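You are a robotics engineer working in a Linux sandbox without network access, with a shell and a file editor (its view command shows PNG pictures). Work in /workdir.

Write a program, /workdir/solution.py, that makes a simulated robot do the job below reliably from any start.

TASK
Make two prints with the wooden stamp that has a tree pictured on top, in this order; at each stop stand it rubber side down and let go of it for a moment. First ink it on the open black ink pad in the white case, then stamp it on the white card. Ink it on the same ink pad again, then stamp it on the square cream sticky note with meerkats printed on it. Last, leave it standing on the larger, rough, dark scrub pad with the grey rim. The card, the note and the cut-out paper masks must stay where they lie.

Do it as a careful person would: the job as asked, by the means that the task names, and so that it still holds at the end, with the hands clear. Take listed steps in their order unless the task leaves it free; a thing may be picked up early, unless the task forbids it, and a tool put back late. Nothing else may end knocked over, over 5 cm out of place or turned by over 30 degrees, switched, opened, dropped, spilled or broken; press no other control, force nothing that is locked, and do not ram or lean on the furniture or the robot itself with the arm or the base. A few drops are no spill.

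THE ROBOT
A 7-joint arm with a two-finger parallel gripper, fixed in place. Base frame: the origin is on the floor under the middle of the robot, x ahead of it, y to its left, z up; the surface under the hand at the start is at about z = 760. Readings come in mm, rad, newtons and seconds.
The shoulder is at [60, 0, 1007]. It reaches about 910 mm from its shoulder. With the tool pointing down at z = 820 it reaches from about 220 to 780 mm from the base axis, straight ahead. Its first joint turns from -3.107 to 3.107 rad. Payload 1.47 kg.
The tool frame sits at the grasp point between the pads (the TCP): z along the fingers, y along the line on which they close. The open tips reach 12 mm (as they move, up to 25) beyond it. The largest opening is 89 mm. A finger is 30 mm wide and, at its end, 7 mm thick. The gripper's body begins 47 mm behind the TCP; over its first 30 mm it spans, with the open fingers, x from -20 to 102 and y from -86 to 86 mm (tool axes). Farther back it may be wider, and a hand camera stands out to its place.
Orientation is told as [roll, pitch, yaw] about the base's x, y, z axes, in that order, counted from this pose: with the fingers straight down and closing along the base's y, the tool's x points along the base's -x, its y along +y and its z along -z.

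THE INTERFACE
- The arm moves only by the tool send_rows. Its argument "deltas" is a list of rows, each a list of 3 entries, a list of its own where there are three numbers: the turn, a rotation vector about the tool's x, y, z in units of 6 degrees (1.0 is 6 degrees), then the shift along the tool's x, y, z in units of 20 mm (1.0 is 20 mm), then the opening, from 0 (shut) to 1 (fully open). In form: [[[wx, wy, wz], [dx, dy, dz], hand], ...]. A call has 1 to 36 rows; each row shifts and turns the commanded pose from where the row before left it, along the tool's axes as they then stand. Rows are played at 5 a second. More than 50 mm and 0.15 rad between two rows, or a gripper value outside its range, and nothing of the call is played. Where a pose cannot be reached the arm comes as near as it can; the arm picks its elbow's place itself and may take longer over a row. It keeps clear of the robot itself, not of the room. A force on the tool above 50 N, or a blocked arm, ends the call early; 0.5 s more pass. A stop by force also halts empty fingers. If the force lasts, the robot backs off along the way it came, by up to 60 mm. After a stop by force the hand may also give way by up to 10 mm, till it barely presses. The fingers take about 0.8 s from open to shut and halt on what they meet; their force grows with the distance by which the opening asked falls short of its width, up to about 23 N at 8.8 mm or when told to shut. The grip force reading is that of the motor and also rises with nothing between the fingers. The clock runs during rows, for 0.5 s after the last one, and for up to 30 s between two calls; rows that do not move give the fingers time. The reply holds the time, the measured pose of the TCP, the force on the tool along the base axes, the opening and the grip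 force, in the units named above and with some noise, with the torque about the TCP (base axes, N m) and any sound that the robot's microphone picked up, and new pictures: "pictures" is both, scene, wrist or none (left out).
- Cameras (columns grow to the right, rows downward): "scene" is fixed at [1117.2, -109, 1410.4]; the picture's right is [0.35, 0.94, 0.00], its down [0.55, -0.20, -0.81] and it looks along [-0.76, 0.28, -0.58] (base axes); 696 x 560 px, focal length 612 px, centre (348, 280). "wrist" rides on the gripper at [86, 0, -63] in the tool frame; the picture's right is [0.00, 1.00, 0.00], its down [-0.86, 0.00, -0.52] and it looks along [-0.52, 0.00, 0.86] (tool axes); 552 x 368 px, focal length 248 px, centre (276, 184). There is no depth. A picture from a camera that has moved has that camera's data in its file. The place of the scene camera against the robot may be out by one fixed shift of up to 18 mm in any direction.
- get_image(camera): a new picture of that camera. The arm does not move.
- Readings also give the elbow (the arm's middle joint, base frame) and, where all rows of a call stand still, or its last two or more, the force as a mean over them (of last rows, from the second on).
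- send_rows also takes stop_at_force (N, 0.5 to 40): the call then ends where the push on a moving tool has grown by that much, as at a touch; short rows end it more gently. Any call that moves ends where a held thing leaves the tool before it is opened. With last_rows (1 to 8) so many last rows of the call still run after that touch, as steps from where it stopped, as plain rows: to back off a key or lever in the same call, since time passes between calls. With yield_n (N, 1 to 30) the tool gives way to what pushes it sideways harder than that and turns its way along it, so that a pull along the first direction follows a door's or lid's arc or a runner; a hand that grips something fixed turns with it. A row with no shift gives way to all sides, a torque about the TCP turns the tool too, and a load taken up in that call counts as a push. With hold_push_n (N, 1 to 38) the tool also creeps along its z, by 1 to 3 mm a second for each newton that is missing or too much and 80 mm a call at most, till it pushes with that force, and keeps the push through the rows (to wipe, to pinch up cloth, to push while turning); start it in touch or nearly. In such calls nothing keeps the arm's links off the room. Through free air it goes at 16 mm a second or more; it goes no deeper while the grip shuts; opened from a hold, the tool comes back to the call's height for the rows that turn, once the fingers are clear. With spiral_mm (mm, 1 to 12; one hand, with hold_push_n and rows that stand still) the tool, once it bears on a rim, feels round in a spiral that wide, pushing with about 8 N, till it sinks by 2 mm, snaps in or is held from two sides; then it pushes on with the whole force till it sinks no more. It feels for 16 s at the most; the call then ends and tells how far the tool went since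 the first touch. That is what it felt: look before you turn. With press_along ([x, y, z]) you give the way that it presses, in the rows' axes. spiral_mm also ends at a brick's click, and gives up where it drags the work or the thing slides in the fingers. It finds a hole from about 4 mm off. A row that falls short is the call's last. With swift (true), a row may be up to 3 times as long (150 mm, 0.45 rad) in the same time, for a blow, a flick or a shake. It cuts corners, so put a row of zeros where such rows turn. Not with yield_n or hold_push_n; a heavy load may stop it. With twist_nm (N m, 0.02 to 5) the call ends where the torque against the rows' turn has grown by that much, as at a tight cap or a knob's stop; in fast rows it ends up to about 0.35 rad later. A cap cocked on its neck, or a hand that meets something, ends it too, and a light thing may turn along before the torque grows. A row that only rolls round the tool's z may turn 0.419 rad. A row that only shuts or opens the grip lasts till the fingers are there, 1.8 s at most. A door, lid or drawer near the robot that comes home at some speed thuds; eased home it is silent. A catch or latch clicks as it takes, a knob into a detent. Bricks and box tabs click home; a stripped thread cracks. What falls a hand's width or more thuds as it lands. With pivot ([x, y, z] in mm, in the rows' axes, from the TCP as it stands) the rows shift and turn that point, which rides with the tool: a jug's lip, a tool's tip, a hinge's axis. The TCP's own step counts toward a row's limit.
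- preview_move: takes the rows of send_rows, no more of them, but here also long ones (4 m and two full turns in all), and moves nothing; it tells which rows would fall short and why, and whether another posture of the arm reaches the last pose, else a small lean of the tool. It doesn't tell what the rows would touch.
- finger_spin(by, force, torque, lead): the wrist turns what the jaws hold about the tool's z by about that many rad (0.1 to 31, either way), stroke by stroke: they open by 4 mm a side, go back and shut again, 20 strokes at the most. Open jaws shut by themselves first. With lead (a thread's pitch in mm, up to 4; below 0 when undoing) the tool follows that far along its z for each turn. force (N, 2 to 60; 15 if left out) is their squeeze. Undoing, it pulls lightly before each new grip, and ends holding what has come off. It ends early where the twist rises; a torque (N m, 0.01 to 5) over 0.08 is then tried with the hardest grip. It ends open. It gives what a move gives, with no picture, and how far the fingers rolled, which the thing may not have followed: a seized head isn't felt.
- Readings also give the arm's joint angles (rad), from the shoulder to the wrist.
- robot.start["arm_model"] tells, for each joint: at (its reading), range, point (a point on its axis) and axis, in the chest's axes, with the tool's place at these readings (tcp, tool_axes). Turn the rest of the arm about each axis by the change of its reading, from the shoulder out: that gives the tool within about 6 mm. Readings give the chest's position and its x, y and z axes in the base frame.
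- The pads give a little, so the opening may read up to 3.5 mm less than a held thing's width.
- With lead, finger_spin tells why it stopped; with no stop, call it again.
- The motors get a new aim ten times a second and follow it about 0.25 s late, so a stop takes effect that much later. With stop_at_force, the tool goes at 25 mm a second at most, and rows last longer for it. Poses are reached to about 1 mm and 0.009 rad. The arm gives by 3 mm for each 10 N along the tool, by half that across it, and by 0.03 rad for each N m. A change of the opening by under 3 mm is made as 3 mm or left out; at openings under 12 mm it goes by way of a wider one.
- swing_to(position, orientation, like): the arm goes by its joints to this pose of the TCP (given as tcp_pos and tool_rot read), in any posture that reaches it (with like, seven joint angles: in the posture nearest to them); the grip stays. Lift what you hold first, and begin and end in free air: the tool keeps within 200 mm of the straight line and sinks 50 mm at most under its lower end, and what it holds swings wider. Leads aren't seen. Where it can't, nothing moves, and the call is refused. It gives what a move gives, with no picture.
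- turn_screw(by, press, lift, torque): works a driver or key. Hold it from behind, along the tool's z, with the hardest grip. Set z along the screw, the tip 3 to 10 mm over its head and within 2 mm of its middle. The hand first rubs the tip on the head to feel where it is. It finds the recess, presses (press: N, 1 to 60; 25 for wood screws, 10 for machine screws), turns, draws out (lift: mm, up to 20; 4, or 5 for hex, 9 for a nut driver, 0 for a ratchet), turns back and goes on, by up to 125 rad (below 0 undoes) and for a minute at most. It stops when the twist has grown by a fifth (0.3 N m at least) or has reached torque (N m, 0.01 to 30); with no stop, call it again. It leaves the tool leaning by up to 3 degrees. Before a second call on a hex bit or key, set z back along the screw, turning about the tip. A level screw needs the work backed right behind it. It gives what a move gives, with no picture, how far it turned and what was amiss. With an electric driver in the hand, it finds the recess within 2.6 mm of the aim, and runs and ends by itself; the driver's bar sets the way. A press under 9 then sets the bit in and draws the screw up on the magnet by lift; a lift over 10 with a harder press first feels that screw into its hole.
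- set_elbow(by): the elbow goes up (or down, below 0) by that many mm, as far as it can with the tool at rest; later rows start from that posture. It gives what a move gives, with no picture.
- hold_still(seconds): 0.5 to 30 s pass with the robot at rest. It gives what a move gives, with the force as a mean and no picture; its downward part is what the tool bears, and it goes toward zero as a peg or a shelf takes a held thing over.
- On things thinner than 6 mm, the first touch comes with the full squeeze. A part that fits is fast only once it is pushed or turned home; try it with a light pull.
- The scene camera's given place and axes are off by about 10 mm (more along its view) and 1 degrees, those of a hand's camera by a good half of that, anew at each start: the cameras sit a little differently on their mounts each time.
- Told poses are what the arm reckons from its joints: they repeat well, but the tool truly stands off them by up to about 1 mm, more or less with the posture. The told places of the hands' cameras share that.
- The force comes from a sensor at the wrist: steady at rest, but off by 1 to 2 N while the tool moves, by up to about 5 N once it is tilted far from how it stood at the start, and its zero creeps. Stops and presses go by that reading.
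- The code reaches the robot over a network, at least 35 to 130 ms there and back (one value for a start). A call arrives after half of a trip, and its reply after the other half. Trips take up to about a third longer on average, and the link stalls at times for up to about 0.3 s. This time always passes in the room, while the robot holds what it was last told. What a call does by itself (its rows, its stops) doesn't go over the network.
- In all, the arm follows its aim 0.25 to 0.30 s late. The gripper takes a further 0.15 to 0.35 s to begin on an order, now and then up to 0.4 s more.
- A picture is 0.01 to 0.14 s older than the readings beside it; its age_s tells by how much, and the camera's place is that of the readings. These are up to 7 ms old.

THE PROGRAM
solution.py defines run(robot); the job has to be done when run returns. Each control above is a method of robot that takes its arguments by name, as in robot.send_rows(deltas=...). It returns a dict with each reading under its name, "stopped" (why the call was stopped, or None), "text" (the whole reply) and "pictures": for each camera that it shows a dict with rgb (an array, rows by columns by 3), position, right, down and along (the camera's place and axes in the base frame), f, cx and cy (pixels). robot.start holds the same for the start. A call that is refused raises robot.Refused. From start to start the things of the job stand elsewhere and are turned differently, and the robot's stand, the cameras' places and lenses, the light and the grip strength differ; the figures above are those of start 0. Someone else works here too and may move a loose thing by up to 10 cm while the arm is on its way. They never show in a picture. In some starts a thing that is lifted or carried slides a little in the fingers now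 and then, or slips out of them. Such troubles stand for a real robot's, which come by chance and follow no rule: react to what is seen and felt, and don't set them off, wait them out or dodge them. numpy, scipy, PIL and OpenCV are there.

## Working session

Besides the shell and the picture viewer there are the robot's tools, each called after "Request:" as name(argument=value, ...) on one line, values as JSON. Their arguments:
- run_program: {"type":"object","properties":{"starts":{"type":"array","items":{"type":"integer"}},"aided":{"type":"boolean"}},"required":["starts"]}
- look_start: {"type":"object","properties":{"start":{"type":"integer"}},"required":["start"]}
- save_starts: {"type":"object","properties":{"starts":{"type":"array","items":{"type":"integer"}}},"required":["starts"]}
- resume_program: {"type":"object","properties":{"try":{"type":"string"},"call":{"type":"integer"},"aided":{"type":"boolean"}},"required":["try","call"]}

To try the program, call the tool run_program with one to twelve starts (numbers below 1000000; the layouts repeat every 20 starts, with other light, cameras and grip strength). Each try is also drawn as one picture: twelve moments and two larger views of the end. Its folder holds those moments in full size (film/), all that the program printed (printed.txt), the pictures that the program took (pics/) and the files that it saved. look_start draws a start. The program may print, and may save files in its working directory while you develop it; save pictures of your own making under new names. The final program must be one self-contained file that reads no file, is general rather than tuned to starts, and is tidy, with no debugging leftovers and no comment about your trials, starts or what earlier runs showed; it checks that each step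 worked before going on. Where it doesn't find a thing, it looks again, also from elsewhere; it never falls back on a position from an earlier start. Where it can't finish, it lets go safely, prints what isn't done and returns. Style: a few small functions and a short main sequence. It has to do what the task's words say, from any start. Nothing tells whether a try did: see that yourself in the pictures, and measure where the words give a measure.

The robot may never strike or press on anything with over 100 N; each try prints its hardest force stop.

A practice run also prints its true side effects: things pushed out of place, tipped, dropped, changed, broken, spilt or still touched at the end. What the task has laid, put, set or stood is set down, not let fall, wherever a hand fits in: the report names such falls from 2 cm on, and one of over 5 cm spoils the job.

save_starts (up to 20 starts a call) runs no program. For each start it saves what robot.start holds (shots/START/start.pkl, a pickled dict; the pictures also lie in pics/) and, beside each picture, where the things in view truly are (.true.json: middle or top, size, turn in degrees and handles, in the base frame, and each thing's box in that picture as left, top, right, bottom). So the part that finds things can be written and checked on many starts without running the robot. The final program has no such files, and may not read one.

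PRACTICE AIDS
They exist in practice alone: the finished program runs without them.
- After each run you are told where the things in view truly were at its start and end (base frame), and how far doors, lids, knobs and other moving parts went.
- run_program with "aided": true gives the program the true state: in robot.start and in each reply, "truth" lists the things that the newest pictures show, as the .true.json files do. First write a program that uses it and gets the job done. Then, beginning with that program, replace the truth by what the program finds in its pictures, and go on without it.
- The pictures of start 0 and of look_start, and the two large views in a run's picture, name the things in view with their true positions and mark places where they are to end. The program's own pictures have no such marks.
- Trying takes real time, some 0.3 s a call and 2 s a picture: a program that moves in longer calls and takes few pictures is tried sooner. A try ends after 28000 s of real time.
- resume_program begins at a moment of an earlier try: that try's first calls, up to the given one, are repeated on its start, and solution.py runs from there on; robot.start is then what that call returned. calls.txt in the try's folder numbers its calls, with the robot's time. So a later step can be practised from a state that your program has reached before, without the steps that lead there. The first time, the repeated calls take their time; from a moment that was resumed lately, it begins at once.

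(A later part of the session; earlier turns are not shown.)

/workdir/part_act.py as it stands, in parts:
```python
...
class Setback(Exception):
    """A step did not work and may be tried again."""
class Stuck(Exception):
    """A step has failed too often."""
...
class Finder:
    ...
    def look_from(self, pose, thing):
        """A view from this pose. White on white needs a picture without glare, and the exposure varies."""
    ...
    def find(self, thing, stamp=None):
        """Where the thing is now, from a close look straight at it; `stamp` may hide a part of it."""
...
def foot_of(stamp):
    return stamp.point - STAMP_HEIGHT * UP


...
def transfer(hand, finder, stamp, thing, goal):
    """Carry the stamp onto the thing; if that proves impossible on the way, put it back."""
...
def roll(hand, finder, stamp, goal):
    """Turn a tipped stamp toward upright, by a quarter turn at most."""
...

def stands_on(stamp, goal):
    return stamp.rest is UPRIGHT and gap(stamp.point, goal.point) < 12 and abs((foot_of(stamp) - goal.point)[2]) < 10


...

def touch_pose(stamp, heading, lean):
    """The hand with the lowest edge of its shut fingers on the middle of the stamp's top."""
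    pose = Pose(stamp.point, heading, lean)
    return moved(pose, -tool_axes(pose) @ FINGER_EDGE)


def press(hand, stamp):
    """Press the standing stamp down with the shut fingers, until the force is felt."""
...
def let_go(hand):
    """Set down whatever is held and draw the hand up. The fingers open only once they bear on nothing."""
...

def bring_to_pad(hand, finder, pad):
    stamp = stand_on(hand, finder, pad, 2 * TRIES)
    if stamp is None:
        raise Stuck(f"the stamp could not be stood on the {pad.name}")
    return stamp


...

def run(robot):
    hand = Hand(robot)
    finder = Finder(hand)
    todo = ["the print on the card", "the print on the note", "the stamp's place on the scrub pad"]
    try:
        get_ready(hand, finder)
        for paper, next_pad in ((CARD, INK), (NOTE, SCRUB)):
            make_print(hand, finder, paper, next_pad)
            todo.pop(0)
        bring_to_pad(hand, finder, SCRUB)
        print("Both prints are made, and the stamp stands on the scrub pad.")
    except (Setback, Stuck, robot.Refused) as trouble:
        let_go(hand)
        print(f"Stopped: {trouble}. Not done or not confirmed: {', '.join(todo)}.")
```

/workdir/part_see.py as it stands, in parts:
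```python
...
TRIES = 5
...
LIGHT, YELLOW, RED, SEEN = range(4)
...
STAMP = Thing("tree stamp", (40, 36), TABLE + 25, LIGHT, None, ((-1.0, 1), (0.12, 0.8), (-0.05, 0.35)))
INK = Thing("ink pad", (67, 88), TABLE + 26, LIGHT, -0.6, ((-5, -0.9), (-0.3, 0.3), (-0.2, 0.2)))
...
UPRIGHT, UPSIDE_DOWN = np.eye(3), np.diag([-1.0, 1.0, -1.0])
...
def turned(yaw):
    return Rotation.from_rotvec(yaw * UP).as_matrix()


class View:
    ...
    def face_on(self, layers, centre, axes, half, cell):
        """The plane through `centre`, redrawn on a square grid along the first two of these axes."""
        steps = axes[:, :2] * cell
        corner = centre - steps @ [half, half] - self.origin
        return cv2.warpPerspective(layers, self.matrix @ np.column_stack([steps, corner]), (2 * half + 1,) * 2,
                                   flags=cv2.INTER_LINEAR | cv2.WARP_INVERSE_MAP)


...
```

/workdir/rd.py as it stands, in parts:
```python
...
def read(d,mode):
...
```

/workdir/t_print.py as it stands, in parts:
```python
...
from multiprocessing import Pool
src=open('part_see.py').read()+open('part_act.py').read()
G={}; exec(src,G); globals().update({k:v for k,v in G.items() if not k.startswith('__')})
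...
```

```bash
cd /workdir && python - <<'E'
s=open('part_act.py').read()
def rep(a,b):
    global s
    assert s.count(a)==1,(a,s.count(a)); s=s.replace(a,b)
a=s.index("def stands_on("); b=s.index("def touch_pose(")
s=s[:a]+s[b:]
a=s.index("def bring_to_pad("); b=s.index("def run(")
s=s[:a]+'''def recover(hand, thing, trouble):
    print(f"At or on the way to the {thing.name}: {trouble}.")
    let_go(hand)


def stands_on(stamp, goal, slack):
    offset = foot_of(stamp) - goal.point
    return stamp.rest is UPRIGHT and np.linalg.norm(offset[:2]) < slack and abs(offset[2]) < 10


def bring_to_pad(hand, finder, pad):
    """Look, and move the stamp, until it is seen standing free in the middle of the pad. Returns it."""
    for _ in range(2 * TRIES):
        try:
            stamp = finder.find(STAMP)
            goal = finder.find(pad, stamp)
            if stands_on(stamp, goal, 12):
                return stamp
            if stamp.rest is UPRIGHT:
                transfer(hand, finder, stamp, pad, goal)
            else:
                roll(hand, finder, stamp, goal)
        except Setback as trouble:
            recover(hand, pad, trouble)
    raise Stuck(f"the stamp could not be stood on the {pad.name}")


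def bring_to_paper(hand, finder, paper):
    """Move the stamp once, since a fall spends its ink. Returns it if it is seen standing wholly on the paper."""
    stamp = finder.find(STAMP)
    goal = finder.find(paper, stamp)
    try:
        if stamp.rest is UPRIGHT:
            transfer(hand, finder, stamp, paper, goal)
    except Setback as trouble:
        recover(hand, paper, trouble)
    stamp = finder.find(STAMP)
    if not stands_on(stamp, goal, min(paper.size) / 2 - 25):
        raise Setback("the stamp does not stand on the paper")
    return stamp


def print_shows(hand, finder, paper):
    """Whether the paper bears a solid dark patch, the tree's crown; thin lines do not count."""
    spot = finder.find(paper)
    view = finder.look_from(hand.aim, paper)
    patch = view.face_on(view.layers, spot.point, turned(spot.yaw), min(paper.size) // 2 - 6, 1.0)
    light = np.where(patch[..., SEEN] > 0.98, patch[..., LIGHT], 0)
    return np.median(light) - cv2.dilate(light, np.ones((5, 5))).min() > 0.2


def make_print(hand, finder, paper, next_pad):
    """Ink the stamp, press it on the paper, move it on and look at the print. After a mishap it is inked anew."""
    for _ in range(TRIES):
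        try:
            press(hand, bring_to_pad(hand, finder, INK))
            press(hand, bring_to_paper(hand, finder, paper))
            bring_to_pad(hand, finder, next_pad)
            if print_shows(hand, finder, paper):
                return
            raise Setback("no print shows")
        except Setback as trouble:
            recover(hand, paper, trouble)
    raise Stuck(f"no print could be made on the {paper.name}")


'''+s[b:]
open('part_act.py','w').write(s)
E
grep -n "stand_on\|stands_on" part_act.py; cat part_see.py part_act.py part_dev.py > solution.py && python -m py_compile solution.py && python -m pyflakes solution.py 2>/dev/null | head; echo ok
```

```text
526:def stands_on(stamp, goal, slack):
537:            if stands_on(stamp, goal, 12):
558:    if not stands_on(stamp, goal, min(paper.size) / 2 - 25):
ok
```

```bash
cd /workdir && cat part_see.py part_act.py > solution.py && cp solution.py solution_044.py && python -m py_compile solution.py && wc -l solution.py && awk 'length>120' solution.py | wc -l
```

```text
910 solution.py
0
```

Request:
run_program(starts=[4000,4003,4004,4006,4008,4009,4011,4012,4014,4017,4018,4019])

```text
start 4000: the program ran to its end; ended at 309 s after 221 calls; force stops 0; side effects: none; picture: runs/044_start4000/film.png
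truly, at the start (base frame, mm): wooden tree stamp middle [372.0, -71.0, 772.0], turned -95.0 degrees; black ink pad middle [693.0, 288.0, 777.0], turned -84.0 degrees; white stamped card middle [559.0, 505.0, 763.0], its own corners [[508.0, 569.0, 763.0], [508.0, 442.0, 763.0], [610.0, 442.0, 763.0], [610.0, 569.0, 763.0]], 100% lying open; stamped sticky note middle [538.0, 357.0, 765.0], its own corners [[500.0, 395.0, 763.0], [501.0, 319.0, 763.0], [576.0, 319.0, 768.0], [575.0, 395.0, 768.0]], 100% lying open; stamp scrub pad middle [279.0, 553.0, 767.0], turned -94.0 degrees; curled spare mask middle [510.0, 255.0, 764.0], its own corners [[495.0, 289.0, 763.0], [496.0, 221.0, 763.0], [534.0, 243.0, 767.0], [537.0, 254.0, 767.0]], 100% lying open; flat meerkat mask middle [524.0, 469.0, 764.0], its own corners [[510.0, 503.0, 764.0], [510.0, 435.0, 763.0], [549.0, 457.0, 764.0], [551.0, 468.0, 764.0]], 100% lying open; curled spare mask middle [581.0, 281.0, 764.0], its own corners [[574.0, 318.0, 764.0], [558.0, 253.0, 764.0], [603.0, 264.0, 766.0], [608.0, 274.0, 766.0]], 100% lying open
truly, at the end (base frame, mm): wooden tree stamp middle [282.0, 557.0, 787.0], turned -4.0 degrees; black ink pad middle [694.0, 288.0, 777.0], turned -84.0 degrees; white stamped card middle [559.0, 505.0, 763.0], its own corners [[508.0, 568.0, 763.0], [508.0, 441.0, 763.0], [610.0, 442.0, 763.0], [610.0, 569.0, 763.0]], 100% lying open; stamped sticky note middle [538.0, 357.0, 763.0], its own corners [[500.0, 395.0, 763.0], [501.0, 319.0, 763.0], [576.0, 319.0, 763.0], [576.0, 395.0, 763.0]], 100% lying open; stamp scrub pad middle [279.0, 553.0, 767.0], turned -94.0 degrees; flat meerkat mask middle [524.0, 468.0, 764.0], its own corners [[509.0, 502.0, 764.0], [510.0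, 435.0, 763.0], [549.0, 456.0, 764.0], [551.0, 467.0, 764.0]], 100% lying open; grid paper pad middle [617.0, 429.0, 761.0], turned -90.0 degrees; curled spare mask middle [510.0, 255.0, 764.0], its own corners [[495.0, 289.0, 763.0], [497.0, 221.0, 763.0], [535.0, 243.0, 767.0], [537.0, 254.0, 767.0]], 100% lying open; curled spare mask middle [581.0, 281.0, 764.0], its own corners [[574.0, 318.0, 764.0], [559.0, 253.0, 764.0], [603.0, 264.0, 766.0], [608.0, 274.0, 766.0]], 100% lying open; meerkat stamp middle [692.0, 544.0, 783.0], turned -87.0 degrees
truly, parts that move: lid of the red ink pad turns from 0 (shut) to 170 (open) degrees: -0 at the start, -0 to -0 on the way, -0 at the end; lid of the blue ink pad turns from 0 (shut) to 170 (open) degrees: -0 at the start, -0 to -0 on the way, -0 at the end; lid of the green ink pad turns from 0 (shut) to 170 (open) degrees: -0 at the start, -0 to -0 on the way, -0 at the end
Both prints are made, and the stamp stands on the scrub pad.

start 4003: the program ran to its end; ended at 322 s after 251 calls; force stops 0; side effects: none; picture: runs/044_start4003/film.png
truly, at the start (base frame, mm): wooden tree stamp middle [344.0, 157.0, 772.0], turned 40.0 degrees; black ink pad middle [693.0, 238.0, 777.0], turned -84.0 degrees; white stamped card middle [559.0, 455.0, 763.0], its own corners [[508.0, 519.0, 763.0], [508.0, 392.0, 763.0], [610.0, 392.0, 763.0], [610.0, 519.0, 763.0]], 100% lying open; stamped sticky note middle [538.0, 307.0, 765.0], its own corners [[500.0, 345.0, 763.0], [501.0, 269.0, 763.0], [576.0, 269.0, 768.0], [575.0, 345.0, 768.0]], 100% lying open; stamp scrub pad middle [326.0, 321.0, 767.0], turned 167.0 degrees; cream card middle [515.0, -60.0, 760.0], its own corners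 [[475.0, -10.0, 760.0], [481.0, -114.0, 760.0], [555.0, -111.0, 760.0], [549.0, -6.0, 760.0]], 100% lying open; blue card middle [510.0, -200.0, 760.0], its own corners [[477.0, -145.0, 760.0], [469.0, -250.0, 760.0], [543.0, -255.0, 760.0], [551.0, -150.0, 760.0]], 100% lying open; lid of the red ink pad middle [647.0, -50.0, 777.0], turned to -0.0 degrees (shut 0.0, open 170.0); lid of the blue ink pad middle [647.0, -200.0, 777.0], turned to -0.0 degrees (shut 0.0, open 170.0); red ink pad middle [650.0, -50.0, 767.0], turned -90.0 degrees; blue ink pad middle [650.0, -200.0, 767.0], turned -90.0 degrees; pink card middle [515.0, -345.0, 760.0], its own corners [[476.0, -294.0, 760.0], [480.0, -399.0, 760.0], [554.0, -396.0, 760.0], [550.0, -291.0, 760.0]], 100% lying open; lid of the green ink pad middle [647.0, -350.0, 777.0], turned to -0.0 degrees (shut 0.0, open 170.0); green ink pad middle [650.0, -350.0, 767.0], turned -90.0 degrees; curled spare mask middle [510.0, 205.0, 764.0], its own corners [[495.0, 239.0, 763.0], [496.0, 171.0, 763.0], [534.0, 193.0, 767.0], [537.0, 204.0, 767.0]], 100% lying open; curled spare mask middle [581.0, 231.0, 764.0], its own corners [[574.0, 268.0, 764.0], [558.0, 203.0, 764.0], [603.0, 214.0, 766.0], [608.0, 224.0, 766.0]], 100% lying open
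truly, at the end (base frame, mm): wooden tree stamp middle [329.0, 321.0, 787.0], turned 77.0 degrees; black ink pad middle [693.0, 238.0, 777.0], turned -84.0 degrees; white stamped card middle [561.0, 455.0, 763.0], its own corners [[511.0, 519.0, 763.0], [510.0, 392.0, 763.0], [612.0, 392.0, 763.0], [612.0, 519.0, 763.0]], 100% lying open; stamped sticky note middle [538.0, 307.0, 763.0], its own corners [[500.0, 345.0, 763.0], [501.0, 269.0, 763.0], [576.0, 270.0, 763.0], [576.0, 346.0, 763.0]], 100% lying open; stamp scrub pad middle [326.0, 321.0, 767.0], turned 167.0 degrees; curled spare mask middle [510.0, 205.0, 764.0], its own corners [[495.0, 239.0, 763.0], [497.0, 171.0, 763.0], [535.0, 193.0, 767.0], [537.0, 204.0, 767.0]], 100% lying open; flat meerkat mask middle [525.0, 419.0, 764.0], its own corners [[511.0, 453.0, 764.0], [511.0, 386.0, 763.0], [550.0, 407.0, 764.0], [553.0, 418.0, 764.0]], 100% lying open; curled spare mask middle [581.0, 231.0, 764.0], its own corners [[574.0, 268.0, 764.0], [559.0, 203.0, 764.0], [603.0, 214.0, 766.0], [608.0, 224.0, 766.0]], 100% lying open; grid paper pad middle [617.0, 380.0, 761.0], turned -90.0 degrees; ink pad lid middle [694.0, 239.0, 767.0], turned -84.0 degrees; cream card middle [515.0, -60.0, 760.0], its own corners [[475.0, -10.0, 760.0], [481.0, -114.0, 760.0], [555.0, -111.0, 760.0], [549.0, -6.0, 760.0]], 100% lying open; meerkat stamp middle [692.0, 495.0, 783.0], turned -87.0 degrees
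truly, parts that move: lid of the red ink pad turns from 0 (shut) to 170 (open) degrees: -0 at the start, -0 to -0 on the way, -0 at the end; lid of the blue ink pad turns from 0 (shut) to 170 (open) degrees: -0 at the start, -0 to -0 on the way, -0 at the end; lid of the green ink pad turns from 0 (shut) to 170 (open) degrees: -0 at the start, -0 to -0 on the way, -0 at the end
At or on the way to the ink pad: the arm stopped in row 7: the held thing left the tool; the commanded pose is now the measured one.
Both prints are made, and the stamp stands on the scrub pad.

start 4004: the program ran to its end; ended at 346 s after 329 calls; force stops 0; side effects: none; picture: runs/044_start4004/film.png
truly, at the start (base frame, mm): wooden tree stamp middle [319.0, 142.0, 772.0], turned -4.0 degrees; black ink pad middle [693.0, 188.0, 777.0], turned -84.0 degrees; white stamped card middle [559.0, 405.0, 763.0], its own corners [[508.0, 469.0, 763.0], [508.0, 342.0, 763.0], [610.0, 342.0, 763.0], [610.0, 469.0, 763.0]], 100% lying open; stamped sticky note middle [538.0, 257.0, 765.0], its own corners [[500.0, 295.0, 763.0], [501.0, 219.0, 763.0], [576.0, 219.0, 768.0], [575.0, 295.0, 768.0]], 100% lying open; stamp scrub pad middle [283.0, 284.0, 767.0], turned -74.0 degrees; cream card middle [515.0, -110.0, 760.0], its own corners [[475.0, -60.0, 760.0], [481.0, -164.0, 760.0], [555.0, -161.0, 760.0], [549.0, -56.0, 760.0]], 100% lying open; blue card middle [510.0, -250.0, 760.0], its own corners [[477.0, -195.0, 760.0], [469.0, -300.0, 760.0], [543.0, -305.0, 760.0], [551.0, -200.0, 760.0]], 100% lying open; lid of the red ink pad middle [647.0, -100.0, 777.0], turned to -0.0 degrees (shut 0.0, open 170.0); red ink pad middle [650.0, -100.0, 767.0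], turned -90.0 degrees; lid of the blue ink pad middle [647.0, -250.0, 777.0], turned to -0.0 degrees (shut 0.0, open 170.0); blue ink pad middle [650.0, -250.0, 767.0], turned -90.0 degrees; curled spare mask middle [510.0, 155.0, 764.0], its own corners [[495.0, 189.0, 763.0], [496.0, 121.0, 763.0], [534.0, 143.0, 767.0], [537.0, 154.0, 767.0]], 100% lying open; pink card middle [515.0, -395.0, 760.0], its own corners [[476.0, -344.0, 760.0], [480.0, -449.0, 760.0], [554.0, -446.0, 760.0], [550.0, -341.0, 760.0]], 100% lying open
truly, at the end (base frame, mm): wooden tree stamp middle [285.0, 285.0, 787.0], turned 16.0 degrees; black ink pad middle [693.0, 188.0, 777.0], turned -84.0 degrees; white stamped card middle [559.0, 405.0, 763.0], its own corners [[507.0, 468.0, 763.0], [509.0, 341.0, 763.0], [611.0, 342.0, 763.0], [609.0, 469.0, 763.0]], 100% lying open; stamped sticky note middle [538.0, 257.0, 763.0], its own corners [[500.0, 295.0, 763.0], [501.0, 219.0, 763.0], [576.0, 219.0, 763.0], [576.0, 295.0, 763.0]], 100% lying open; stamp scrub pad middle [283.0, 284.0, 767.0], turned -74.0 degrees; curled spare mask middle [510.0, 155.0, 764.0], its own corners [[495.0, 189.0, 763.0], [497.0, 121.0, 763.0], [535.0, 143.0, 767.0], [537.0, 154.0, 767.0]], 100% lying open; flat meerkat mask middle [524.0, 368.0, 764.0], its own corners [[509.0, 402.0, 764.0], [510.0, 334.0, 763.0], [549.0, 356.0, 764.0], [551.0, 367.0, 764.0]], 100% lying open; curled spare mask middle [581.0, 181.0, 764.0], its own corners [[574.0, 218.0, 764.0], [559.0, 153.0, 764.0], [603.0, 164.0, 766.0], [608.0, 174.0, 766.0]], 100% lying open; grid paper pad middle [617.0, 329.0, 761.0], turned -90.0 degrees
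truly, parts that move: lid of the red ink pad turns from 0 (shut) to 170 (open) degrees: -0 at the start, -0 to -0 on the way, -0 at the end; lid of the blue ink pad turns from 0 (shut) to 170 (open) degrees: -0 at the start, -0 to -0 on the way, -0 at the end
Both prints are made, and the stamp stands on the scrub pad.

start 4006: the program ran to its end; ended at 294 s after 220 calls; force stops 0; side effects: none; picture: runs/044_start4006/film.png
truly, at the start (base frame, mm): wooden tree stamp middle [270.0, 61.0, 772.0], turned 78.0 degrees; black ink pad middle [693.0, 238.0, 777.0], turned -84.0 degrees; white stamped card middle [559.0, 455.0, 763.0], its own corners [[508.0, 519.0, 763.0], [508.0, 392.0, 763.0], [610.0, 392.0, 763.0], [610.0, 519.0, 763.0]], 100% lying open; stamped sticky note middle [538.0, 307.0, 765.0], its own corners [[500.0, 345.0, 763.0], [501.0, 269.0, 763.0], [576.0, 269.0, 768.0], [575.0, 345.0, 768.0]], 100% lying open; stamp scrub pad middle [347.0, 256.0, 767.0], turned -180.0 degrees; cream card middle [515.0, -60.0, 760.0], its own corners [[475.0, -10.0, 760.0], [481.0, -114.0, 760.0], [555.0, -111.0, 760.0], [549.0, -6.0, 760.0]], 100% lying open; blue card middle [510.0, -200.0, 760.0], its own corners [[477.0, -145.0, 760.0], [469.0, -250.0, 760.0], [543.0, -255.0, 760.0], [551.0, -150.0, 760.0]], 100% lying open; lid of the red ink pad middle [647.0, -50.0, 777.0], turned to -0.0 degrees (shut 0.0, open 170.0); red ink pad middle [650.0, -50.0, 767.0], turned -90.0 degrees; lid of the blue ink pad middle [647.0, -200.0, 777.0], turned to -0.0 degrees (shut 0.0, open 170.0); blue ink pad middle [650.0, -200.0, 767.0], turned -90.0 degrees; pink card middle [515.0, -345.0, 760.0], its own corners [[476.0,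 -294.0, 760.0], [480.0, -399.0, 760.0], [554.0, -396.0, 760.0], [550.0, -291.0, 760.0]], 100% lying open; lid of the green ink pad middle [647.0, -350.0, 777.0], turned to -0.0 degrees (shut 0.0, open 170.0); curled spare mask middle [510.0, 205.0, 764.0], its own corners [[495.0, 239.0, 763.0], [496.0, 171.0, 763.0], [534.0, 193.0, 767.0], [537.0, 204.0, 767.0]], 100% lying open; green ink pad middle [650.0, -350.0, 767.0], turned -90.0 degrees
truly, at the end (base frame, mm): wooden tree stamp middle [349.0, 259.0, 787.0], turned -180.0 degrees; black ink pad middle [693.0, 239.0, 777.0], turned -84.0 degrees; white stamped card middle [559.0, 457.0, 763.0], its own corners [[508.0, 520.0, 763.0], [509.0, 393.0, 763.0], [610.0, 394.0, 763.0], [610.0, 521.0, 763.0]], 100% lying open; stamped sticky note middle [538.0, 307.0, 763.0], its own corners [[500.0, 345.0, 763.0], [501.0, 269.0, 763.0], [576.0, 269.0, 763.0], [576.0, 345.0, 763.0]], 100% lying open; stamp scrub pad middle [347.0, 256.0, 767.0], turned -180.0 degrees; curled spare mask middle [510.0, 205.0, 764.0], its own corners [[495.0, 239.0, 763.0], [497.0, 171.0, 763.0], [535.0, 193.0, 767.0], [537.0, 204.0, 767.0]], 100% lying open; curled spare mask middle [581.0, 231.0, 764.0], its own corners [[574.0, 268.0, 764.0], [559.0, 203.0, 764.0], [603.0, 214.0, 766.0], [608.0, 224.0, 766.0]], 100% lying open; flat meerkat mask middle [524.0, 420.0, 764.0], its own corners [[510.0, 454.0, 764.0], [510.0, 387.0, 763.0], [549.0, 408.0, 764.0], [551.0, 419.0, 764.0]], 100% lying open; grid paper pad middle [617.0, 379.0, 761.0], turned -90.0 degrees; cream card middle [515.0, -60.0, 760.0], its own corners [[475.0, -10.0, 760.0], [481.0, -114.0, 760.0], [555.0, -111.0, 760.0], [549.0, -6.0, 760.0]], 100% lying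 open; ink pad lid middle [693.0, 238.0, 767.0], turned -84.0 degrees
truly, parts that move: lid of the red ink pad turns from 0 (shut) to 170 (open) degrees: -0 at the start, -0 to -0 on the way, -0 at the end; lid of the blue ink pad turns from 0 (shut) to 170 (open) degrees: -0 at the start, -0 to -0 on the way, -0 at the end; lid of the green ink pad turns from 0 (shut) to 170 (open) degrees: -0 at the start, -0 to -0 on the way, -0 at the end
Both prints are made, and the stamp stands on the scrub pad.

start 4008: the program ran to its end; ended at 287 s after 214 calls; force stops 0; side effects: none; picture: runs/044_start4008/film.png
truly, at the start (base frame, mm): wooden tree stamp middle [431.0, 168.0, 772.0], turned 151.0 degrees; black ink pad middle [693.0, 238.0, 777.0], turned -84.0 degrees; white stamped card middle [559.0, 455.0, 763.0], its own corners [[508.0, 519.0, 763.0], [508.0, 392.0, 763.0], [610.0, 392.0, 763.0], [610.0, 519.0, 763.0]], 100% lying open; stamped sticky note middle [538.0, 307.0, 765.0], its own corners [[500.0, 345.0, 763.0], [501.0, 269.0, 763.0], [576.0, 269.0, 768.0], [575.0, 345.0, 768.0]], 100% lying open; stamp scrub pad middle [369.0, 487.0, 767.0], turned 34.0 degrees; flat meerkat mask middle [524.0, 419.0, 764.0], its own corners [[510.0, 453.0, 764.0], [510.0, 385.0, 763.0], [549.0, 407.0, 764.0], [551.0, 418.0, 764.0]], 100% lying open; curled spare mask middle [510.0, 205.0, 764.0], its own corners [[495.0, 239.0, 763.0], [496.0, 171.0, 763.0], [534.0, 193.0, 767.0], [537.0, 204.0, 767.0]], 100% lying open; grid paper pad middle [617.0, 379.0, 761.0], turned -90.0 degrees; curled spare mask middle [581.0, 231.0, 764.0], its own corners [[574.0, 268.0, 764.0], [558.0, 203.0, 764.0], [603.0, 214.0, 766.0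], [608.0, 224.0, 766.0]], 100% lying open
truly, at the end (base frame, mm): wooden tree stamp middle [372.0, 491.0, 787.0], turned 124.0 degrees; black ink pad middle [695.0, 239.0, 777.0], turned -83.0 degrees; white stamped card middle [559.0, 456.0, 763.0], its own corners [[507.0, 518.0, 763.0], [509.0, 391.0, 763.0], [611.0, 393.0, 763.0], [609.0, 520.0, 763.0]], 100% lying open; stamped sticky note middle [538.0, 307.0, 763.0], its own corners [[500.0, 345.0, 763.0], [501.0, 269.0, 763.0], [576.0, 269.0, 763.0], [576.0, 345.0, 763.0]], 100% lying open; stamp scrub pad middle [369.0, 487.0, 767.0], turned 34.0 degrees; flat meerkat mask middle [524.0, 419.0, 764.0], its own corners [[509.0, 452.0, 764.0], [510.0, 385.0, 763.0], [549.0, 407.0, 764.0], [551.0, 418.0, 764.0]], 100% lying open; grid paper pad middle [617.0, 379.0, 761.0], turned -90.0 degrees; curled spare mask middle [510.0, 205.0, 764.0], its own corners [[495.0, 239.0, 763.0], [497.0, 171.0, 763.0], [535.0, 193.0, 767.0], [537.0, 204.0, 767.0]], 100% lying open; curled spare mask middle [581.0, 231.0, 764.0], its own corners [[574.0, 268.0, 764.0], [559.0, 203.0, 764.0], [603.0, 214.0, 766.0], [608.0, 224.0, 766.0]], 100% lying open; large acrylic block middle [699.0, 489.0, 771.0], turned -86.0 degrees; ink pad lid middle [694.0, 238.0, 767.0], turned -84.0 degrees
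truly, parts that move: lid of the red ink pad turns from 0 (shut) to 170 (open) degrees: -0 at the start, -0 to -0 on the way, -0 at the end; lid of the blue ink pad turns from 0 (shut) to 170 (open) degrees: -0 at the start, -0 to -0 on the way, -0 at the end
Both prints are made, and the stamp stands on the scrub pad.

start 4009: the program ran to its end; ended at 298 s after 221 calls; force stops 0; side effects: none; picture: runs/044_start4009/film.png
truly, at the start (base frame, mm): wooden tree stamp middle [323.0, 160.0, 772.0], turned -57.0 degrees; black ink pad middle [693.0, 238.0, 777.0], turned -84.0 degrees; white stamped card middle [559.0, 456.0, 763.0], its own corners [[508.0, 519.0, 763.0], [508.0, 392.0, 763.0], [610.0, 392.0, 763.0], [610.0, 519.0, 763.0]], 100% lying open; stamped sticky note middle [538.0, 307.0, 765.0], its own corners [[500.0, 345.0, 763.0], [500.0, 269.0, 763.0], [576.0, 270.0, 768.0], [575.0, 346.0, 768.0]], 100% lying open; stamp scrub pad middle [316.0, 306.0, 767.0], turned -66.0 degrees; flat meerkat mask middle [524.0, 419.0, 764.0], its own corners [[509.0, 453.0, 764.0], [509.0, 385.0, 763.0], [548.0, 407.0, 764.0], [551.0, 418.0, 764.0]], 100% lying open; curled spare mask middle [510.0, 205.0, 764.0], its own corners [[495.0, 239.0, 763.0], [496.0, 171.0, 763.0], [534.0, 193.0, 767.0], [537.0, 204.0, 767.0]], 100% lying open; curled spare mask middle [581.0, 231.0, 764.0], its own corners [[574.0, 268.0, 764.0], [558.0, 203.0, 764.0], [603.0, 214.0, 766.0], [608.0, 224.0, 766.0]], 100% lying open; grid paper pad middle [617.0, 379.0, 761.0], turned -90.0 degrees; meerkat stamp middle [691.0, 494.0, 783.0], turned -87.0 degrees; ink pad lid middle [693.0, 238.0, 767.0], turned -84.0 degrees; large acrylic block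 middle [698.0, 489.0, 771.0], turned -86.0 degrees
truly, at the end (base frame, mm): wooden tree stamp middle [320.0, 308.0, 787.0], turned -66.0 degrees; black ink pad middle [693.0, 238.0, 777.0], turned -84.0 degrees; white stamped card middle [559.0, 455.0, 763.0], its own corners [[508.0, 518.0, 763.0], [509.0, 391.0, 763.0], [611.0, 392.0, 763.0], [609.0, 519.0, 763.0]], 100% lying open; stamped sticky note middle [538.0, 307.0, 763.0], its own corners [[500.0, 345.0, 763.0], [501.0, 269.0, 763.0], [576.0, 270.0, 763.0], [576.0, 346.0, 763.0]], 100% lying open; stamp scrub pad middle [316.0, 306.0, 767.0], turned -66.0 degrees; curled spare mask middle [510.0, 205.0, 764.0], its own corners [[495.0, 239.0, 763.0], [496.0, 171.0, 763.0], [534.0, 193.0, 767.0], [537.0, 205.0, 767.0]], 100% lying open; flat meerkat mask middle [524.0, 418.0, 764.0], its own corners [[510.0, 452.0, 764.0], [510.0, 385.0, 763.0], [549.0, 406.0, 764.0], [551.0, 417.0, 764.0]], 100% lying open; curled spare mask middle [581.0, 231.0, 764.0], its own corners [[574.0, 269.0, 764.0], [559.0, 203.0, 764.0], [603.0, 214.0, 766.0], [608.0, 224.0, 766.0]], 100% lying open; grid paper pad middle [617.0, 380.0, 761.0], turned -90.0 degrees; ink pad lid middle [693.0, 239.0, 767.0], turned -84.0 degrees; cream card middle [515.0, -60.0, 760.0], its own corners [[475.0, -10.0, 760.0], [481.0, -114.0, 760.0], [555.0, -110.0, 760.0], [549.0, -6.0, 760.0]], 100% lying open
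truly, parts that move: lid of the red ink pad turns from 0 (shut) to 170 (open) degrees: -0 at the start, -0 to -0 on the way, -0 at the end
Both prints are made, and the stamp stands on the scrub pad.

start 4011: the program ran to its end; ended at 316 s after 221 calls; force stops 0; side effects: none; picture: runs/044_start4011/film.png
truly, at the start (base frame, mm): wooden tree stamp middle [376.0, 105.0, 772.0], turned 69.0 degrees; black ink pad middle [693.0, 238.0, 777.0], turned -84.0 degrees; white stamped card middle [559.0, 455.0, 763.0], its own corners [[508.0, 519.0, 763.0], [508.0, 392.0, 763.0], [610.0, 392.0, 763.0], [610.0, 519.0, 763.0]], 100% lying open; stamped sticky note middle [538.0, 307.0, 765.0], its own corners [[500.0, 345.0, 763.0], [501.0, 269.0, 763.0], [576.0, 269.0, 768.0], [575.0, 345.0, 768.0]], 100% lying open; stamp scrub pad middle [250.0, 316.0, 767.0], turned 111.0 degrees; curled spare mask middle [510.0, 205.0, 764.0], its own corners [[495.0, 239.0, 763.0], [496.0, 171.0, 763.0], [534.0, 193.0, 767.0], [537.0, 204.0, 767.0]], 100% lying open; cream card middle [515.0, -60.0, 760.0], its own corners [[475.0, -10.0, 760.0], [481.0, -114.0, 760.0], [555.0, -111.0, 760.0], [549.0, -6.0, 760.0]], 100% lying open; curled spare mask middle [581.0, 231.0, 764.0], its own corners [[574.0, 268.0, 764.0], [558.0, 203.0, 764.0], [603.0, 214.0, 766.0], [608.0, 224.0, 766.0]], 100% lying open; lid of the red ink pad middle [647.0, -50.0, 777.0], turned to -0.0 degrees (shut 0.0, open 170.0); red ink pad middle [650.0, -50.0, 767.0], turned -90.0 degrees; ink pad lid middle [693.0, 238.0, 767.0], turned -84.0 degrees; blue card middle [510.0, -200.0, 760.0], its own corners [[477.0, -145.0, 760.0], [469.0, -250.0, 760.0], [543.0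, -255.0, 760.0], [551.0, -150.0, 760.0]], 100% lying open; lid of the blue ink pad middle [647.0, -200.0, 777.0], turned to -0.0 degrees (shut 0.0, open 170.0); grid paper pad middle [617.0, 379.0, 761.0], turned -90.0 degrees; blue ink pad middle [650.0, -200.0, 767.0], turned -90.0 degrees; flat meerkat mask middle [524.0, 419.0, 764.0], its own corners [[510.0, 453.0, 764.0], [510.0, 385.0, 763.0], [549.0, 407.0, 764.0], [551.0, 418.0, 764.0]], 100% lying open
truly, at the end (base frame, mm): wooden tree stamp middle [252.0, 317.0, 787.0], turned 111.0 degrees; black ink pad middle [694.0, 240.0, 777.0], turned -84.0 degrees; white stamped card middle [560.0, 455.0, 763.0], its own corners [[509.0, 519.0, 763.0], [509.0, 392.0, 763.0], [610.0, 392.0, 763.0], [611.0, 519.0, 763.0]], 100% lying open; stamped sticky note middle [538.0, 307.0, 763.0], its own corners [[500.0, 345.0, 763.0], [501.0, 269.0, 763.0], [576.0, 270.0, 763.0], [576.0, 346.0, 763.0]], 100% lying open; stamp scrub pad middle [250.0, 316.0, 767.0], turned 111.0 degrees; curled spare mask middle [510.0, 205.0, 764.0], its own corners [[495.0, 239.0, 763.0], [497.0, 171.0, 763.0], [535.0, 193.0, 767.0], [537.0, 204.0, 767.0]], 100% lying open; flat meerkat mask middle [524.0, 419.0, 764.0], its own corners [[510.0, 453.0, 764.0], [510.0, 385.0, 763.0], [549.0, 407.0, 764.0], [551.0, 418.0, 764.0]], 100% lying open; curled spare mask middle [581.0, 231.0, 764.0], its own corners [[574.0, 268.0, 764.0], [559.0, 203.0, 764.0], [603.0, 214.0, 766.0], [608.0, 224.0, 766.0]], 100% lying open; grid paper pad middle [617.0, 379.0, 761.0], turned -90.0 degrees
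truly, parts that move: lid of the red ink pad turns from 0 (shut) to 170 (open) degrees: -0 at the start, -0 to -0 on the way, -0 at the end; lid of the blue ink pad turns from 0 (shut) to 170 (open) degrees: -0 at the start, -0 to -0 on the way, -0 at the end
Both prints are made, and the stamp stands on the scrub pad.

start 4012: the program ran to its end; ended at 313 s after 239 calls; force stops 0; side effects: none; picture: runs/044_start4012/film.png
truly, at the start (base frame, mm): wooden tree stamp middle [421.0, 94.0, 772.0], turned -92.0 degrees; black ink pad middle [743.0, 238.0, 777.0], turned -84.0 degrees; white stamped card middle [609.0, 455.0, 763.0], its own corners [[558.0, 519.0, 763.0], [558.0, 392.0, 763.0], [660.0, 392.0, 763.0], [660.0, 519.0, 763.0]], 100% lying open; stamped sticky note middle [588.0, 307.0, 765.0], its own corners [[550.0, 345.0, 763.0], [551.0, 269.0, 763.0], [626.0, 269.0, 768.0], [625.0, 345.0, 768.0]], 100% lying open; stamp scrub pad middle [433.0, 426.0, 767.0], turned -156.0 degrees; curled spare mask middle [560.0, 205.0, 764.0], its own corners [[545.0, 239.0, 763.0], [546.0, 171.0, 763.0], [584.0, 193.0, 767.0], [587.0, 204.0, 767.0]], 100% lying open; cream card middle [565.0, -60.0, 760.0], its own corners [[525.0, -10.0, 760.0], [531.0, -114.0, 760.0], [605.0, -111.0, 760.0], [599.0, -6.0, 760.0]], 100% lying open; curled spare mask middle [631.0, 231.0, 764.0], its own corners [[624.0, 268.0, 764.0], [608.0, 203.0, 764.0], [653.0, 214.0, 766.0], [658.0, 224.0, 766.0]], 100% lying open; lid of the red ink pad middle [697.0, -50.0, 777.0], turned to -0.0 degrees (shut 0.0, open 170.0); flat meerkat mask middle [574.0, 419.0, 764.0], its own corners [[560.0, 453.0, 764.0], [560.0, 385.0, 763.0], [599.0,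 407.0, 764.0], [601.0, 418.0, 764.0]], 100% lying open; red ink pad middle [700.0, -50.0, 767.0], turned -90.0 degrees; blue card middle [560.0, -200.0, 760.0], its own corners [[527.0, -145.0, 760.0], [519.0, -250.0, 760.0], [593.0, -255.0, 760.0], [601.0, -150.0, 760.0]], 100% lying open; ink pad lid middle [743.0, 238.0, 767.0], turned -84.0 degrees; grid paper pad middle [667.0, 379.0, 761.0], turned -90.0 degrees
truly, at the end (base frame, mm): wooden tree stamp middle [437.0, 427.0, 787.0], turned -66.0 degrees; black ink pad middle [743.0, 237.0, 777.0], turned -84.0 degrees; white stamped card middle [610.0, 457.0, 763.0], its own corners [[559.0, 520.0, 763.0], [560.0, 393.0, 763.0], [662.0, 393.0, 763.0], [661.0, 520.0, 763.0]], 100% lying open; stamped sticky note middle [588.0, 307.0, 763.0], its own corners [[550.0, 345.0, 763.0], [551.0, 269.0, 763.0], [626.0, 269.0, 763.0], [626.0, 345.0, 763.0]], 100% lying open; stamp scrub pad middle [433.0, 426.0, 767.0], turned -156.0 degrees; flat meerkat mask middle [575.0, 420.0, 764.0], its own corners [[561.0, 454.0, 764.0], [561.0, 386.0, 763.0], [600.0, 408.0, 764.0], [602.0, 419.0, 764.0]], 100% lying open; curled spare mask middle [560.0, 205.0, 764.0], its own corners [[545.0, 239.0, 763.0], [547.0, 171.0, 763.0], [585.0, 193.0, 767.0], [587.0, 204.0, 767.0]], 100% lying open; grid paper pad middle [667.0, 379.0, 761.0], turned -90.0 degrees; curled spare mask middle [631.0, 231.0, 764.0], its own corners [[624.0, 268.0, 764.0], [609.0, 203.0, 764.0], [653.0, 214.0, 766.0], [658.0, 224.0, 766.0]], 100% lying open; meerkat stamp middle [742.0, 494.0, 783.0], turned -87.0 degrees; large acrylic block middle [749.0, 489.0, 771.0], turned -86.0 degrees; ink pad lid middle [743.0, 238.0, 767.0], turned -84.0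 degrees
truly, parts that move: lid of the red ink pad turns from 0 (shut) to 170 (open) degrees: -0 at the start, -0 to -0 on the way, -0 at the end; lid of the blue ink pad turns from 0 (shut) to 170 (open) degrees: -0 at the start, -0 to -0 on the way, -0 at the end
At or on the way to the scrub pad: the arm stopped in row 5: the held thing left the tool; the commanded pose is now the measured one.
Both prints are made, and the stamp stands on the scrub pad.

start 4014: the program ran to its end; ended at 311 s after 233 calls; force stops 0; side effects: none; picture: runs/044_start4014/film.png
truly, at the start (base frame, mm): wooden tree stamp middle [559.0, 111.0, 772.0], turned 3.0 degrees; black ink pad middle [693.0, 288.0, 777.0], turned -84.0 degrees; white stamped card middle [559.0, 505.0, 763.0], its own corners [[508.0, 569.0, 763.0], [508.0, 442.0, 763.0], [610.0, 442.0, 763.0], [610.0, 569.0, 763.0]], 100% lying open; stamped sticky note middle [538.0, 357.0, 765.0], its own corners [[500.0, 395.0, 763.0], [501.0, 319.0, 763.0], [576.0, 319.0, 768.0], [575.0, 395.0, 768.0]], 100% lying open; stamp scrub pad middle [342.0, 526.0, 767.0], turned -14.0 degrees; cream card middle [515.0, -10.0, 760.0], its own corners [[475.0, 40.0, 760.0], [481.0, -64.0, 760.0], [555.0, -61.0, 760.0], [549.0, 44.0, 760.0]], 100% lying open; curled spare mask middle [510.0, 255.0, 764.0], its own corners [[495.0, 289.0, 763.0], [496.0, 221.0, 763.0], [534.0, 243.0, 767.0], [537.0, 254.0, 767.0]], 100% lying open; lid of the red ink pad middle [647.0, 0.0, 777.0], turned to -0.0 degrees (shut 0.0, open 170.0); curled spare mask middle [581.0, 281.0, 764.0], its own corners [[574.0, 318.0, 764.0], [558.0, 253.0, 764.0], [603.0, 264.0, 766.0], [608.0, 274.0, 766.0]],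 100% lying open; red ink pad middle [650.0, 0.0, 767.0], turned -90.0 degrees; blue card middle [510.0, -150.0, 760.0], its own corners [[477.0, -95.0, 760.0], [469.0, -200.0, 760.0], [543.0, -205.0, 760.0], [551.0, -100.0, 760.0]], 100% lying open; ink pad lid middle [693.0, 288.0, 767.0], turned -84.0 degrees; lid of the blue ink pad middle [647.0, -150.0, 777.0], turned to -0.0 degrees (shut 0.0, open 170.0); blue ink pad middle [650.0, -150.0, 767.0], turned -90.0 degrees; grid paper pad middle [617.0, 429.0, 761.0], turned -90.0 degrees; flat meerkat mask middle [524.0, 469.0, 764.0], its own corners [[510.0, 503.0, 764.0], [510.0, 435.0, 763.0], [549.0, 457.0, 764.0], [551.0, 468.0, 764.0]], 100% lying open
truly, at the end (base frame, mm): wooden tree stamp middle [342.0, 526.0, 787.0], turned 167.0 degrees; black ink pad middle [692.0, 288.0, 777.0], turned -84.0 degrees; white stamped card middle [559.0, 506.0, 763.0], its own corners [[508.0, 569.0, 763.0], [509.0, 442.0, 763.0], [611.0, 443.0, 763.0], [610.0, 570.0, 763.0]], 100% lying open; stamped sticky note middle [538.0, 357.0, 763.0], its own corners [[500.0, 395.0, 763.0], [501.0, 319.0, 763.0], [576.0, 319.0, 763.0], [576.0, 395.0, 763.0]], 100% lying open; stamp scrub pad middle [342.0, 526.0, 767.0], turned -14.0 degrees; flat meerkat mask middle [524.0, 469.0, 764.0], its own corners [[510.0, 503.0, 764.0], [510.0, 435.0, 763.0], [549.0, 457.0, 764.0], [552.0, 468.0, 764.0]], 100% lying open; grid paper pad middle [617.0, 429.0, 761.0], turned -90.0 degrees; curled spare mask middle [510.0, 255.0, 764.0], its own corners [[495.0, 289.0, 763.0], [497.0, 221.0, 763.0], [534.0, 243.0, 767.0], [537.0, 254.0, 767.0]], 100% lying open; curled spare mask middle [581.0, 281.0, 764.0], its own corners [[574.0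, 318.0, 764.0], [559.0, 253.0, 764.0], [603.0, 264.0, 766.0], [608.0, 274.0, 766.0]], 100% lying open; meerkat stamp middle [692.0, 544.0, 783.0], turned -87.0 degrees; large acrylic block middle [699.0, 539.0, 771.0], turned -86.0 degrees
truly, parts that move: lid of the red ink pad turns from 0 (shut) to 170 (open) degrees: -0 at the start, -0 to -0 on the way, -0 at the end; lid of the blue ink pad turns from 0 (shut) to 170 (open) degrees: -0 at the start, -0 to -0 on the way, -0 at the end
At or on the way to the scrub pad: the arm stopped in row 14: the held thing left the tool; the commanded pose is now the measured one.
Both prints are made, and the stamp stands on the scrub pad.

start 4017: the program ran to its end; ended at 312 s after 214 calls; force stops 0; side effects: none; picture: runs/044_start4017/film.png
truly, at the start (base frame, mm): wooden tree stamp middle [95.0, -308.0, 772.0], turned -168.0 degrees; black ink pad middle [288.0, -693.0, 777.0], turned -174.0 degrees; white stamped card middle [505.0, -559.0, 763.0], its own corners [[569.0, -508.0, 763.0], [442.0, -508.0, 763.0], [442.0, -610.0, 763.0], [569.0, -610.0, 763.0]], 100% lying open; stamped sticky note middle [357.0, -538.0, 765.0], its own corners [[395.0, -500.0, 763.0], [319.0, -501.0, 763.0], [319.0, -576.0, 768.0], [395.0, -575.0, 768.0]], 100% lying open; stamp scrub pad middle [416.0, -246.0, 767.0], turned 2.0 degrees; flat meerkat mask middle [469.0, -524.0, 764.0], its own corners [[503.0, -510.0, 764.0], [435.0, -510.0, 763.0], [457.0, -549.0, 764.0], [468.0, -551.0, 764.0]], 100% lying open; curled spare mask middle [255.0, -510.0, 764.0], its own corners [[288.0, -495.0, 763.0], [221.0, -496.0, 763.0], [243.0, -534.0, 767.0], [254.0, -537.0, 767.0]], 100% lying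 open; curled spare mask middle [281.0, -581.0, 764.0], its own corners [[318.0, -574.0, 764.0], [253.0, -559.0, 764.0], [264.0, -603.0, 766.0], [274.0, -608.0, 766.0]], 100% lying open; grid paper pad middle [429.0, -617.0, 761.0], turned 180.0 degrees
truly, at the end (base frame, mm): wooden tree stamp middle [419.0, -248.0, 787.0], turned -88.0 degrees; black ink pad middle [288.0, -693.0, 777.0], turned -174.0 degrees; white stamped card middle [505.0, -560.0, 763.0], its own corners [[568.0, -508.0, 763.0], [441.0, -510.0, 763.0], [442.0, -612.0, 763.0], [569.0, -609.0, 763.0]], 100% lying open; stamped sticky note middle [357.0, -538.0, 763.0], its own corners [[395.0, -500.0, 763.0], [319.0, -501.0, 763.0], [319.0, -576.0, 763.0], [395.0, -576.0, 763.0]], 100% lying open; stamp scrub pad middle [416.0, -246.0, 767.0], turned 2.0 degrees; flat meerkat mask middle [468.0, -525.0, 764.0], its own corners [[502.0, -510.0, 764.0], [434.0, -511.0, 763.0], [456.0, -550.0, 764.0], [467.0, -552.0, 764.0]], 100% lying open; curled spare mask middle [255.0, -510.0, 764.0], its own corners [[289.0, -495.0, 763.0], [221.0, -497.0, 763.0], [243.0, -535.0, 767.0], [254.0, -537.0, 767.0]], 100% lying open; curled spare mask middle [281.0, -581.0, 764.0], its own corners [[318.0, -574.0, 764.0], [253.0, -559.0, 764.0], [264.0, -603.0, 766.0], [274.0, -608.0, 766.0]], 100% lying open; grid paper pad middle [429.0, -617.0, 761.0], turned 180.0 degrees
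truly, parts that move: lid of the red ink pad turns from 0 (shut) to 170 (open) degrees: -0 at the start, -0 to -0 on the way, -0 at the end; lid of the blue ink pad turns from 0 (shut) to 170 (open) degrees: -0 at the start, -0 to -0 on the way, -0 at the end
Both prints are made, and the stamp stands on the scrub pad.

start 4018: the program ran to its end; ended at 313 s after 219 calls; force stops 0; side effects: none; picture: runs/044_start4018/film.png
truly, at the start (base frame, mm): wooden tree stamp middle [375.0, -188.0, 772.0], turned -133.0 degrees; black ink pad middle [693.0, 188.0, 777.0], turned -84.0 degrees; white stamped card middle [559.0, 405.0, 763.0], its own corners [[508.0, 469.0, 763.0], [508.0, 342.0, 763.0], [610.0, 342.0, 763.0], [610.0, 469.0, 763.0]], 100% lying open; stamped sticky note middle [538.0, 257.0, 765.0], its own corners [[500.0, 295.0, 763.0], [501.0, 219.0, 763.0], [576.0, 219.0, 768.0], [575.0, 295.0, 768.0]], 100% lying open; stamp scrub pad middle [302.0, 144.0, 767.0], turned -78.0 degrees; curled spare mask middle [510.0, 155.0, 764.0], its own corners [[495.0, 189.0, 763.0], [496.0, 121.0, 763.0], [534.0, 143.0, 767.0], [537.0, 154.0, 767.0]], 100% lying open; cream card middle [515.0, -110.0, 760.0], its own corners [[475.0, -60.0, 760.0], [481.0, -164.0, 760.0], [555.0, -161.0, 760.0], [549.0, -56.0, 760.0]], 100% lying open; curled spare mask middle [581.0, 181.0, 764.0], its own corners [[574.0, 218.0, 764.0], [558.0, 153.0, 764.0], [603.0, 164.0, 766.0], [608.0, 174.0, 766.0]], 100% lying open; lid of the red ink pad middle [647.0, -100.0, 777.0], turned to -0.0 degrees (shut 0.0, open 170.0); red ink pad middle [650.0, -100.0, 767.0], turned -90.0 degrees; ink pad lid middle [693.0, 188.0, 767.0], turned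 -84.0 degrees; blue card middle [510.0, -250.0, 760.0], its own corners [[477.0, -195.0, 760.0], [469.0, -300.0, 760.0], [543.0, -305.0, 760.0], [551.0, -200.0, 760.0]], 100% lying open; lid of the blue ink pad middle [647.0, -250.0, 777.0], turned to -0.0 degrees (shut 0.0, open 170.0); blue ink pad middle [650.0, -250.0, 767.0], turned -90.0 degrees; grid paper pad middle [617.0, 329.0, 761.0], turned -90.0 degrees; wooden sun stamp middle [825.0, -70.0, 772.0], turned -86.0 degrees
truly, at the end (base frame, mm): wooden tree stamp middle [304.0, 146.0, 787.0], turned -78.0 degrees; black ink pad middle [694.0, 189.0, 777.0], turned -84.0 degrees; white stamped card middle [559.0, 406.0, 763.0], its own corners [[508.0, 469.0, 763.0], [509.0, 342.0, 763.0], [610.0, 342.0, 763.0], [610.0, 469.0, 763.0]], 100% lying open; stamped sticky note middle [538.0, 257.0, 763.0], its own corners [[500.0, 295.0, 763.0], [501.0, 219.0, 763.0], [576.0, 219.0, 763.0], [576.0, 295.0, 763.0]], 100% lying open; stamp scrub pad middle [302.0, 144.0, 767.0], turned -78.0 degrees; curled spare mask middle [510.0, 155.0, 764.0], its own corners [[495.0, 189.0, 763.0], [497.0, 121.0, 763.0], [535.0, 143.0, 767.0], [537.0, 154.0, 767.0]], 100% lying open; curled spare mask middle [581.0, 181.0, 764.0], its own corners [[574.0, 218.0, 764.0], [559.0, 153.0, 764.0], [603.0, 164.0, 766.0], [608.0, 174.0, 766.0]], 100% lying open; flat meerkat mask middle [524.0, 369.0, 764.0], its own corners [[510.0, 403.0, 764.0], [510.0, 335.0, 763.0], [549.0, 357.0, 764.0], [551.0, 368.0, 764.0]], 100% lying open; cream card middle [515.0, -110.0, 760.0], its own corners [[475.0, -60.0, 760.0], [481.0, -164.0, 760.0], [555.0, -161.0, 760.0], [549.0, -56.0, 760.0]], 100% lying open; grid paper pad middle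 [617.0, 329.0, 761.0], turned -90.0 degrees; ink pad lid middle [694.0, 189.0, 767.0], turned -84.0 degrees; lid of the red ink pad middle [647.0, -100.0, 777.0], turned to -0.0 degrees (shut 0.0, open 170.0)
truly, parts that move: lid of the red ink pad turns from 0 (shut) to 170 (open) degrees: -0 at the start, -0 to -0 on the way, -0 at the end; lid of the blue ink pad turns from 0 (shut) to 170 (open) degrees: -0 at the start, -0 to -0 on the way, -0 at the end
Both prints are made, and the stamp stands on the scrub pad.

start 4019: the program ran to its end; ended at 298 s after 220 calls; force stops 0; side effects: none; picture: runs/044_start4019/film.png
truly, at the start (base frame, mm): wooden tree stamp middle [596.0, 87.0, 772.0], turned -149.0 degrees; black ink pad middle [743.0, 188.0, 777.0], turned -84.0 degrees; white stamped card middle [609.0, 405.0, 763.0], its own corners [[558.0, 469.0, 763.0], [558.0, 342.0, 763.0], [660.0, 342.0, 763.0], [660.0, 469.0, 763.0]], 100% lying open; stamped sticky note middle [588.0, 257.0, 765.0], its own corners [[550.0, 295.0, 763.0], [551.0, 219.0, 763.0], [626.0, 219.0, 768.0], [625.0, 295.0, 768.0]], 100% lying open; stamp scrub pad middle [368.0, 53.0, 767.0], turned -30.0 degrees; flat meerkat mask middle [574.0, 369.0, 764.0], its own corners [[560.0, 403.0, 764.0], [560.0, 335.0, 763.0], [599.0, 357.0, 764.0], [601.0, 368.0, 764.0]], 100% lying open
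truly, at the end (base frame, mm): wooden tree stamp middle [371.0, 54.0, 787.0], turned 149.0 degrees; black ink pad middle [745.0, 190.0, 777.0], turned -84.0 degrees; white stamped card middle [609.0, 405.0, 763.0], its own corners [[558.0, 469.0, 763.0], [558.0, 342.0, 763.0], [659.0, 341.0, 763.0], [660.0, 468.0, 763.0]], 100% lying open; stamped sticky note middle [588.0, 257.0, 763.0], its own corners [[550.0, 295.0, 763.0], [551.0, 219.0, 763.0], [626.0, 219.0, 763.0], [626.0, 295.0, 763.0]], 100% lying open; stamp scrub pad middle [368.0, 53.0, 767.0], turned -30.0 degrees; curled spare mask middle [560.0, 155.0, 764.0], its own corners [[545.0, 189.0, 763.0], [547.0, 121.0, 763.0], [585.0, 143.0, 767.0], [587.0, 154.0, 767.0]], 100% lying open; cream card middle [565.0, -110.0, 760.0], its own corners [[525.0, -60.0, 760.0], [531.0, -164.0, 760.0], [605.0, -161.0, 760.0], [599.0, -56.0, 760.0]], 100% lying open; curled spare mask middle [631.0, 181.0, 764.0], its own corners [[624.0, 218.0, 764.0], [609.0, 153.0, 764.0], [653.0, 164.0, 766.0], [658.0, 174.0, 766.0]], 100% lying open; blue card middle [560.0, -250.0, 760.0], its own corners [[527.0, -195.0, 760.0], [519.0, -300.0, 760.0], [593.0, -305.0, 760.0], [601.0, -200.0, 760.0]], 100% lying open; lid of the red ink pad middle [697.0, -100.0, 777.0], turned to -0.0 degrees (shut 0.0, open 170.0); red ink pad middle [700.0, -100.0, 767.0], turned -90.0 degrees; flat meerkat mask middle [573.0, 369.0, 764.0], its own corners [[559.0, 403.0, 764.0], [559.0, 335.0, 763.0], [598.0, 356.0, 764.0], [600.0, 368.0, 764.0]], 100% lying open
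truly, parts that move: lid of the red ink pad turns from 0 (shut) to 170 (open) degrees: -0 at the start, -0 to -0 on the way, -0 at the end; lid of the blue ink pad turns from 0 (shut) to 170 (open) degrees: -0 at the start, -0 to -0 on the way, -0 at the end
Both prints are made, and the stamp stands on the scrub pad.
```

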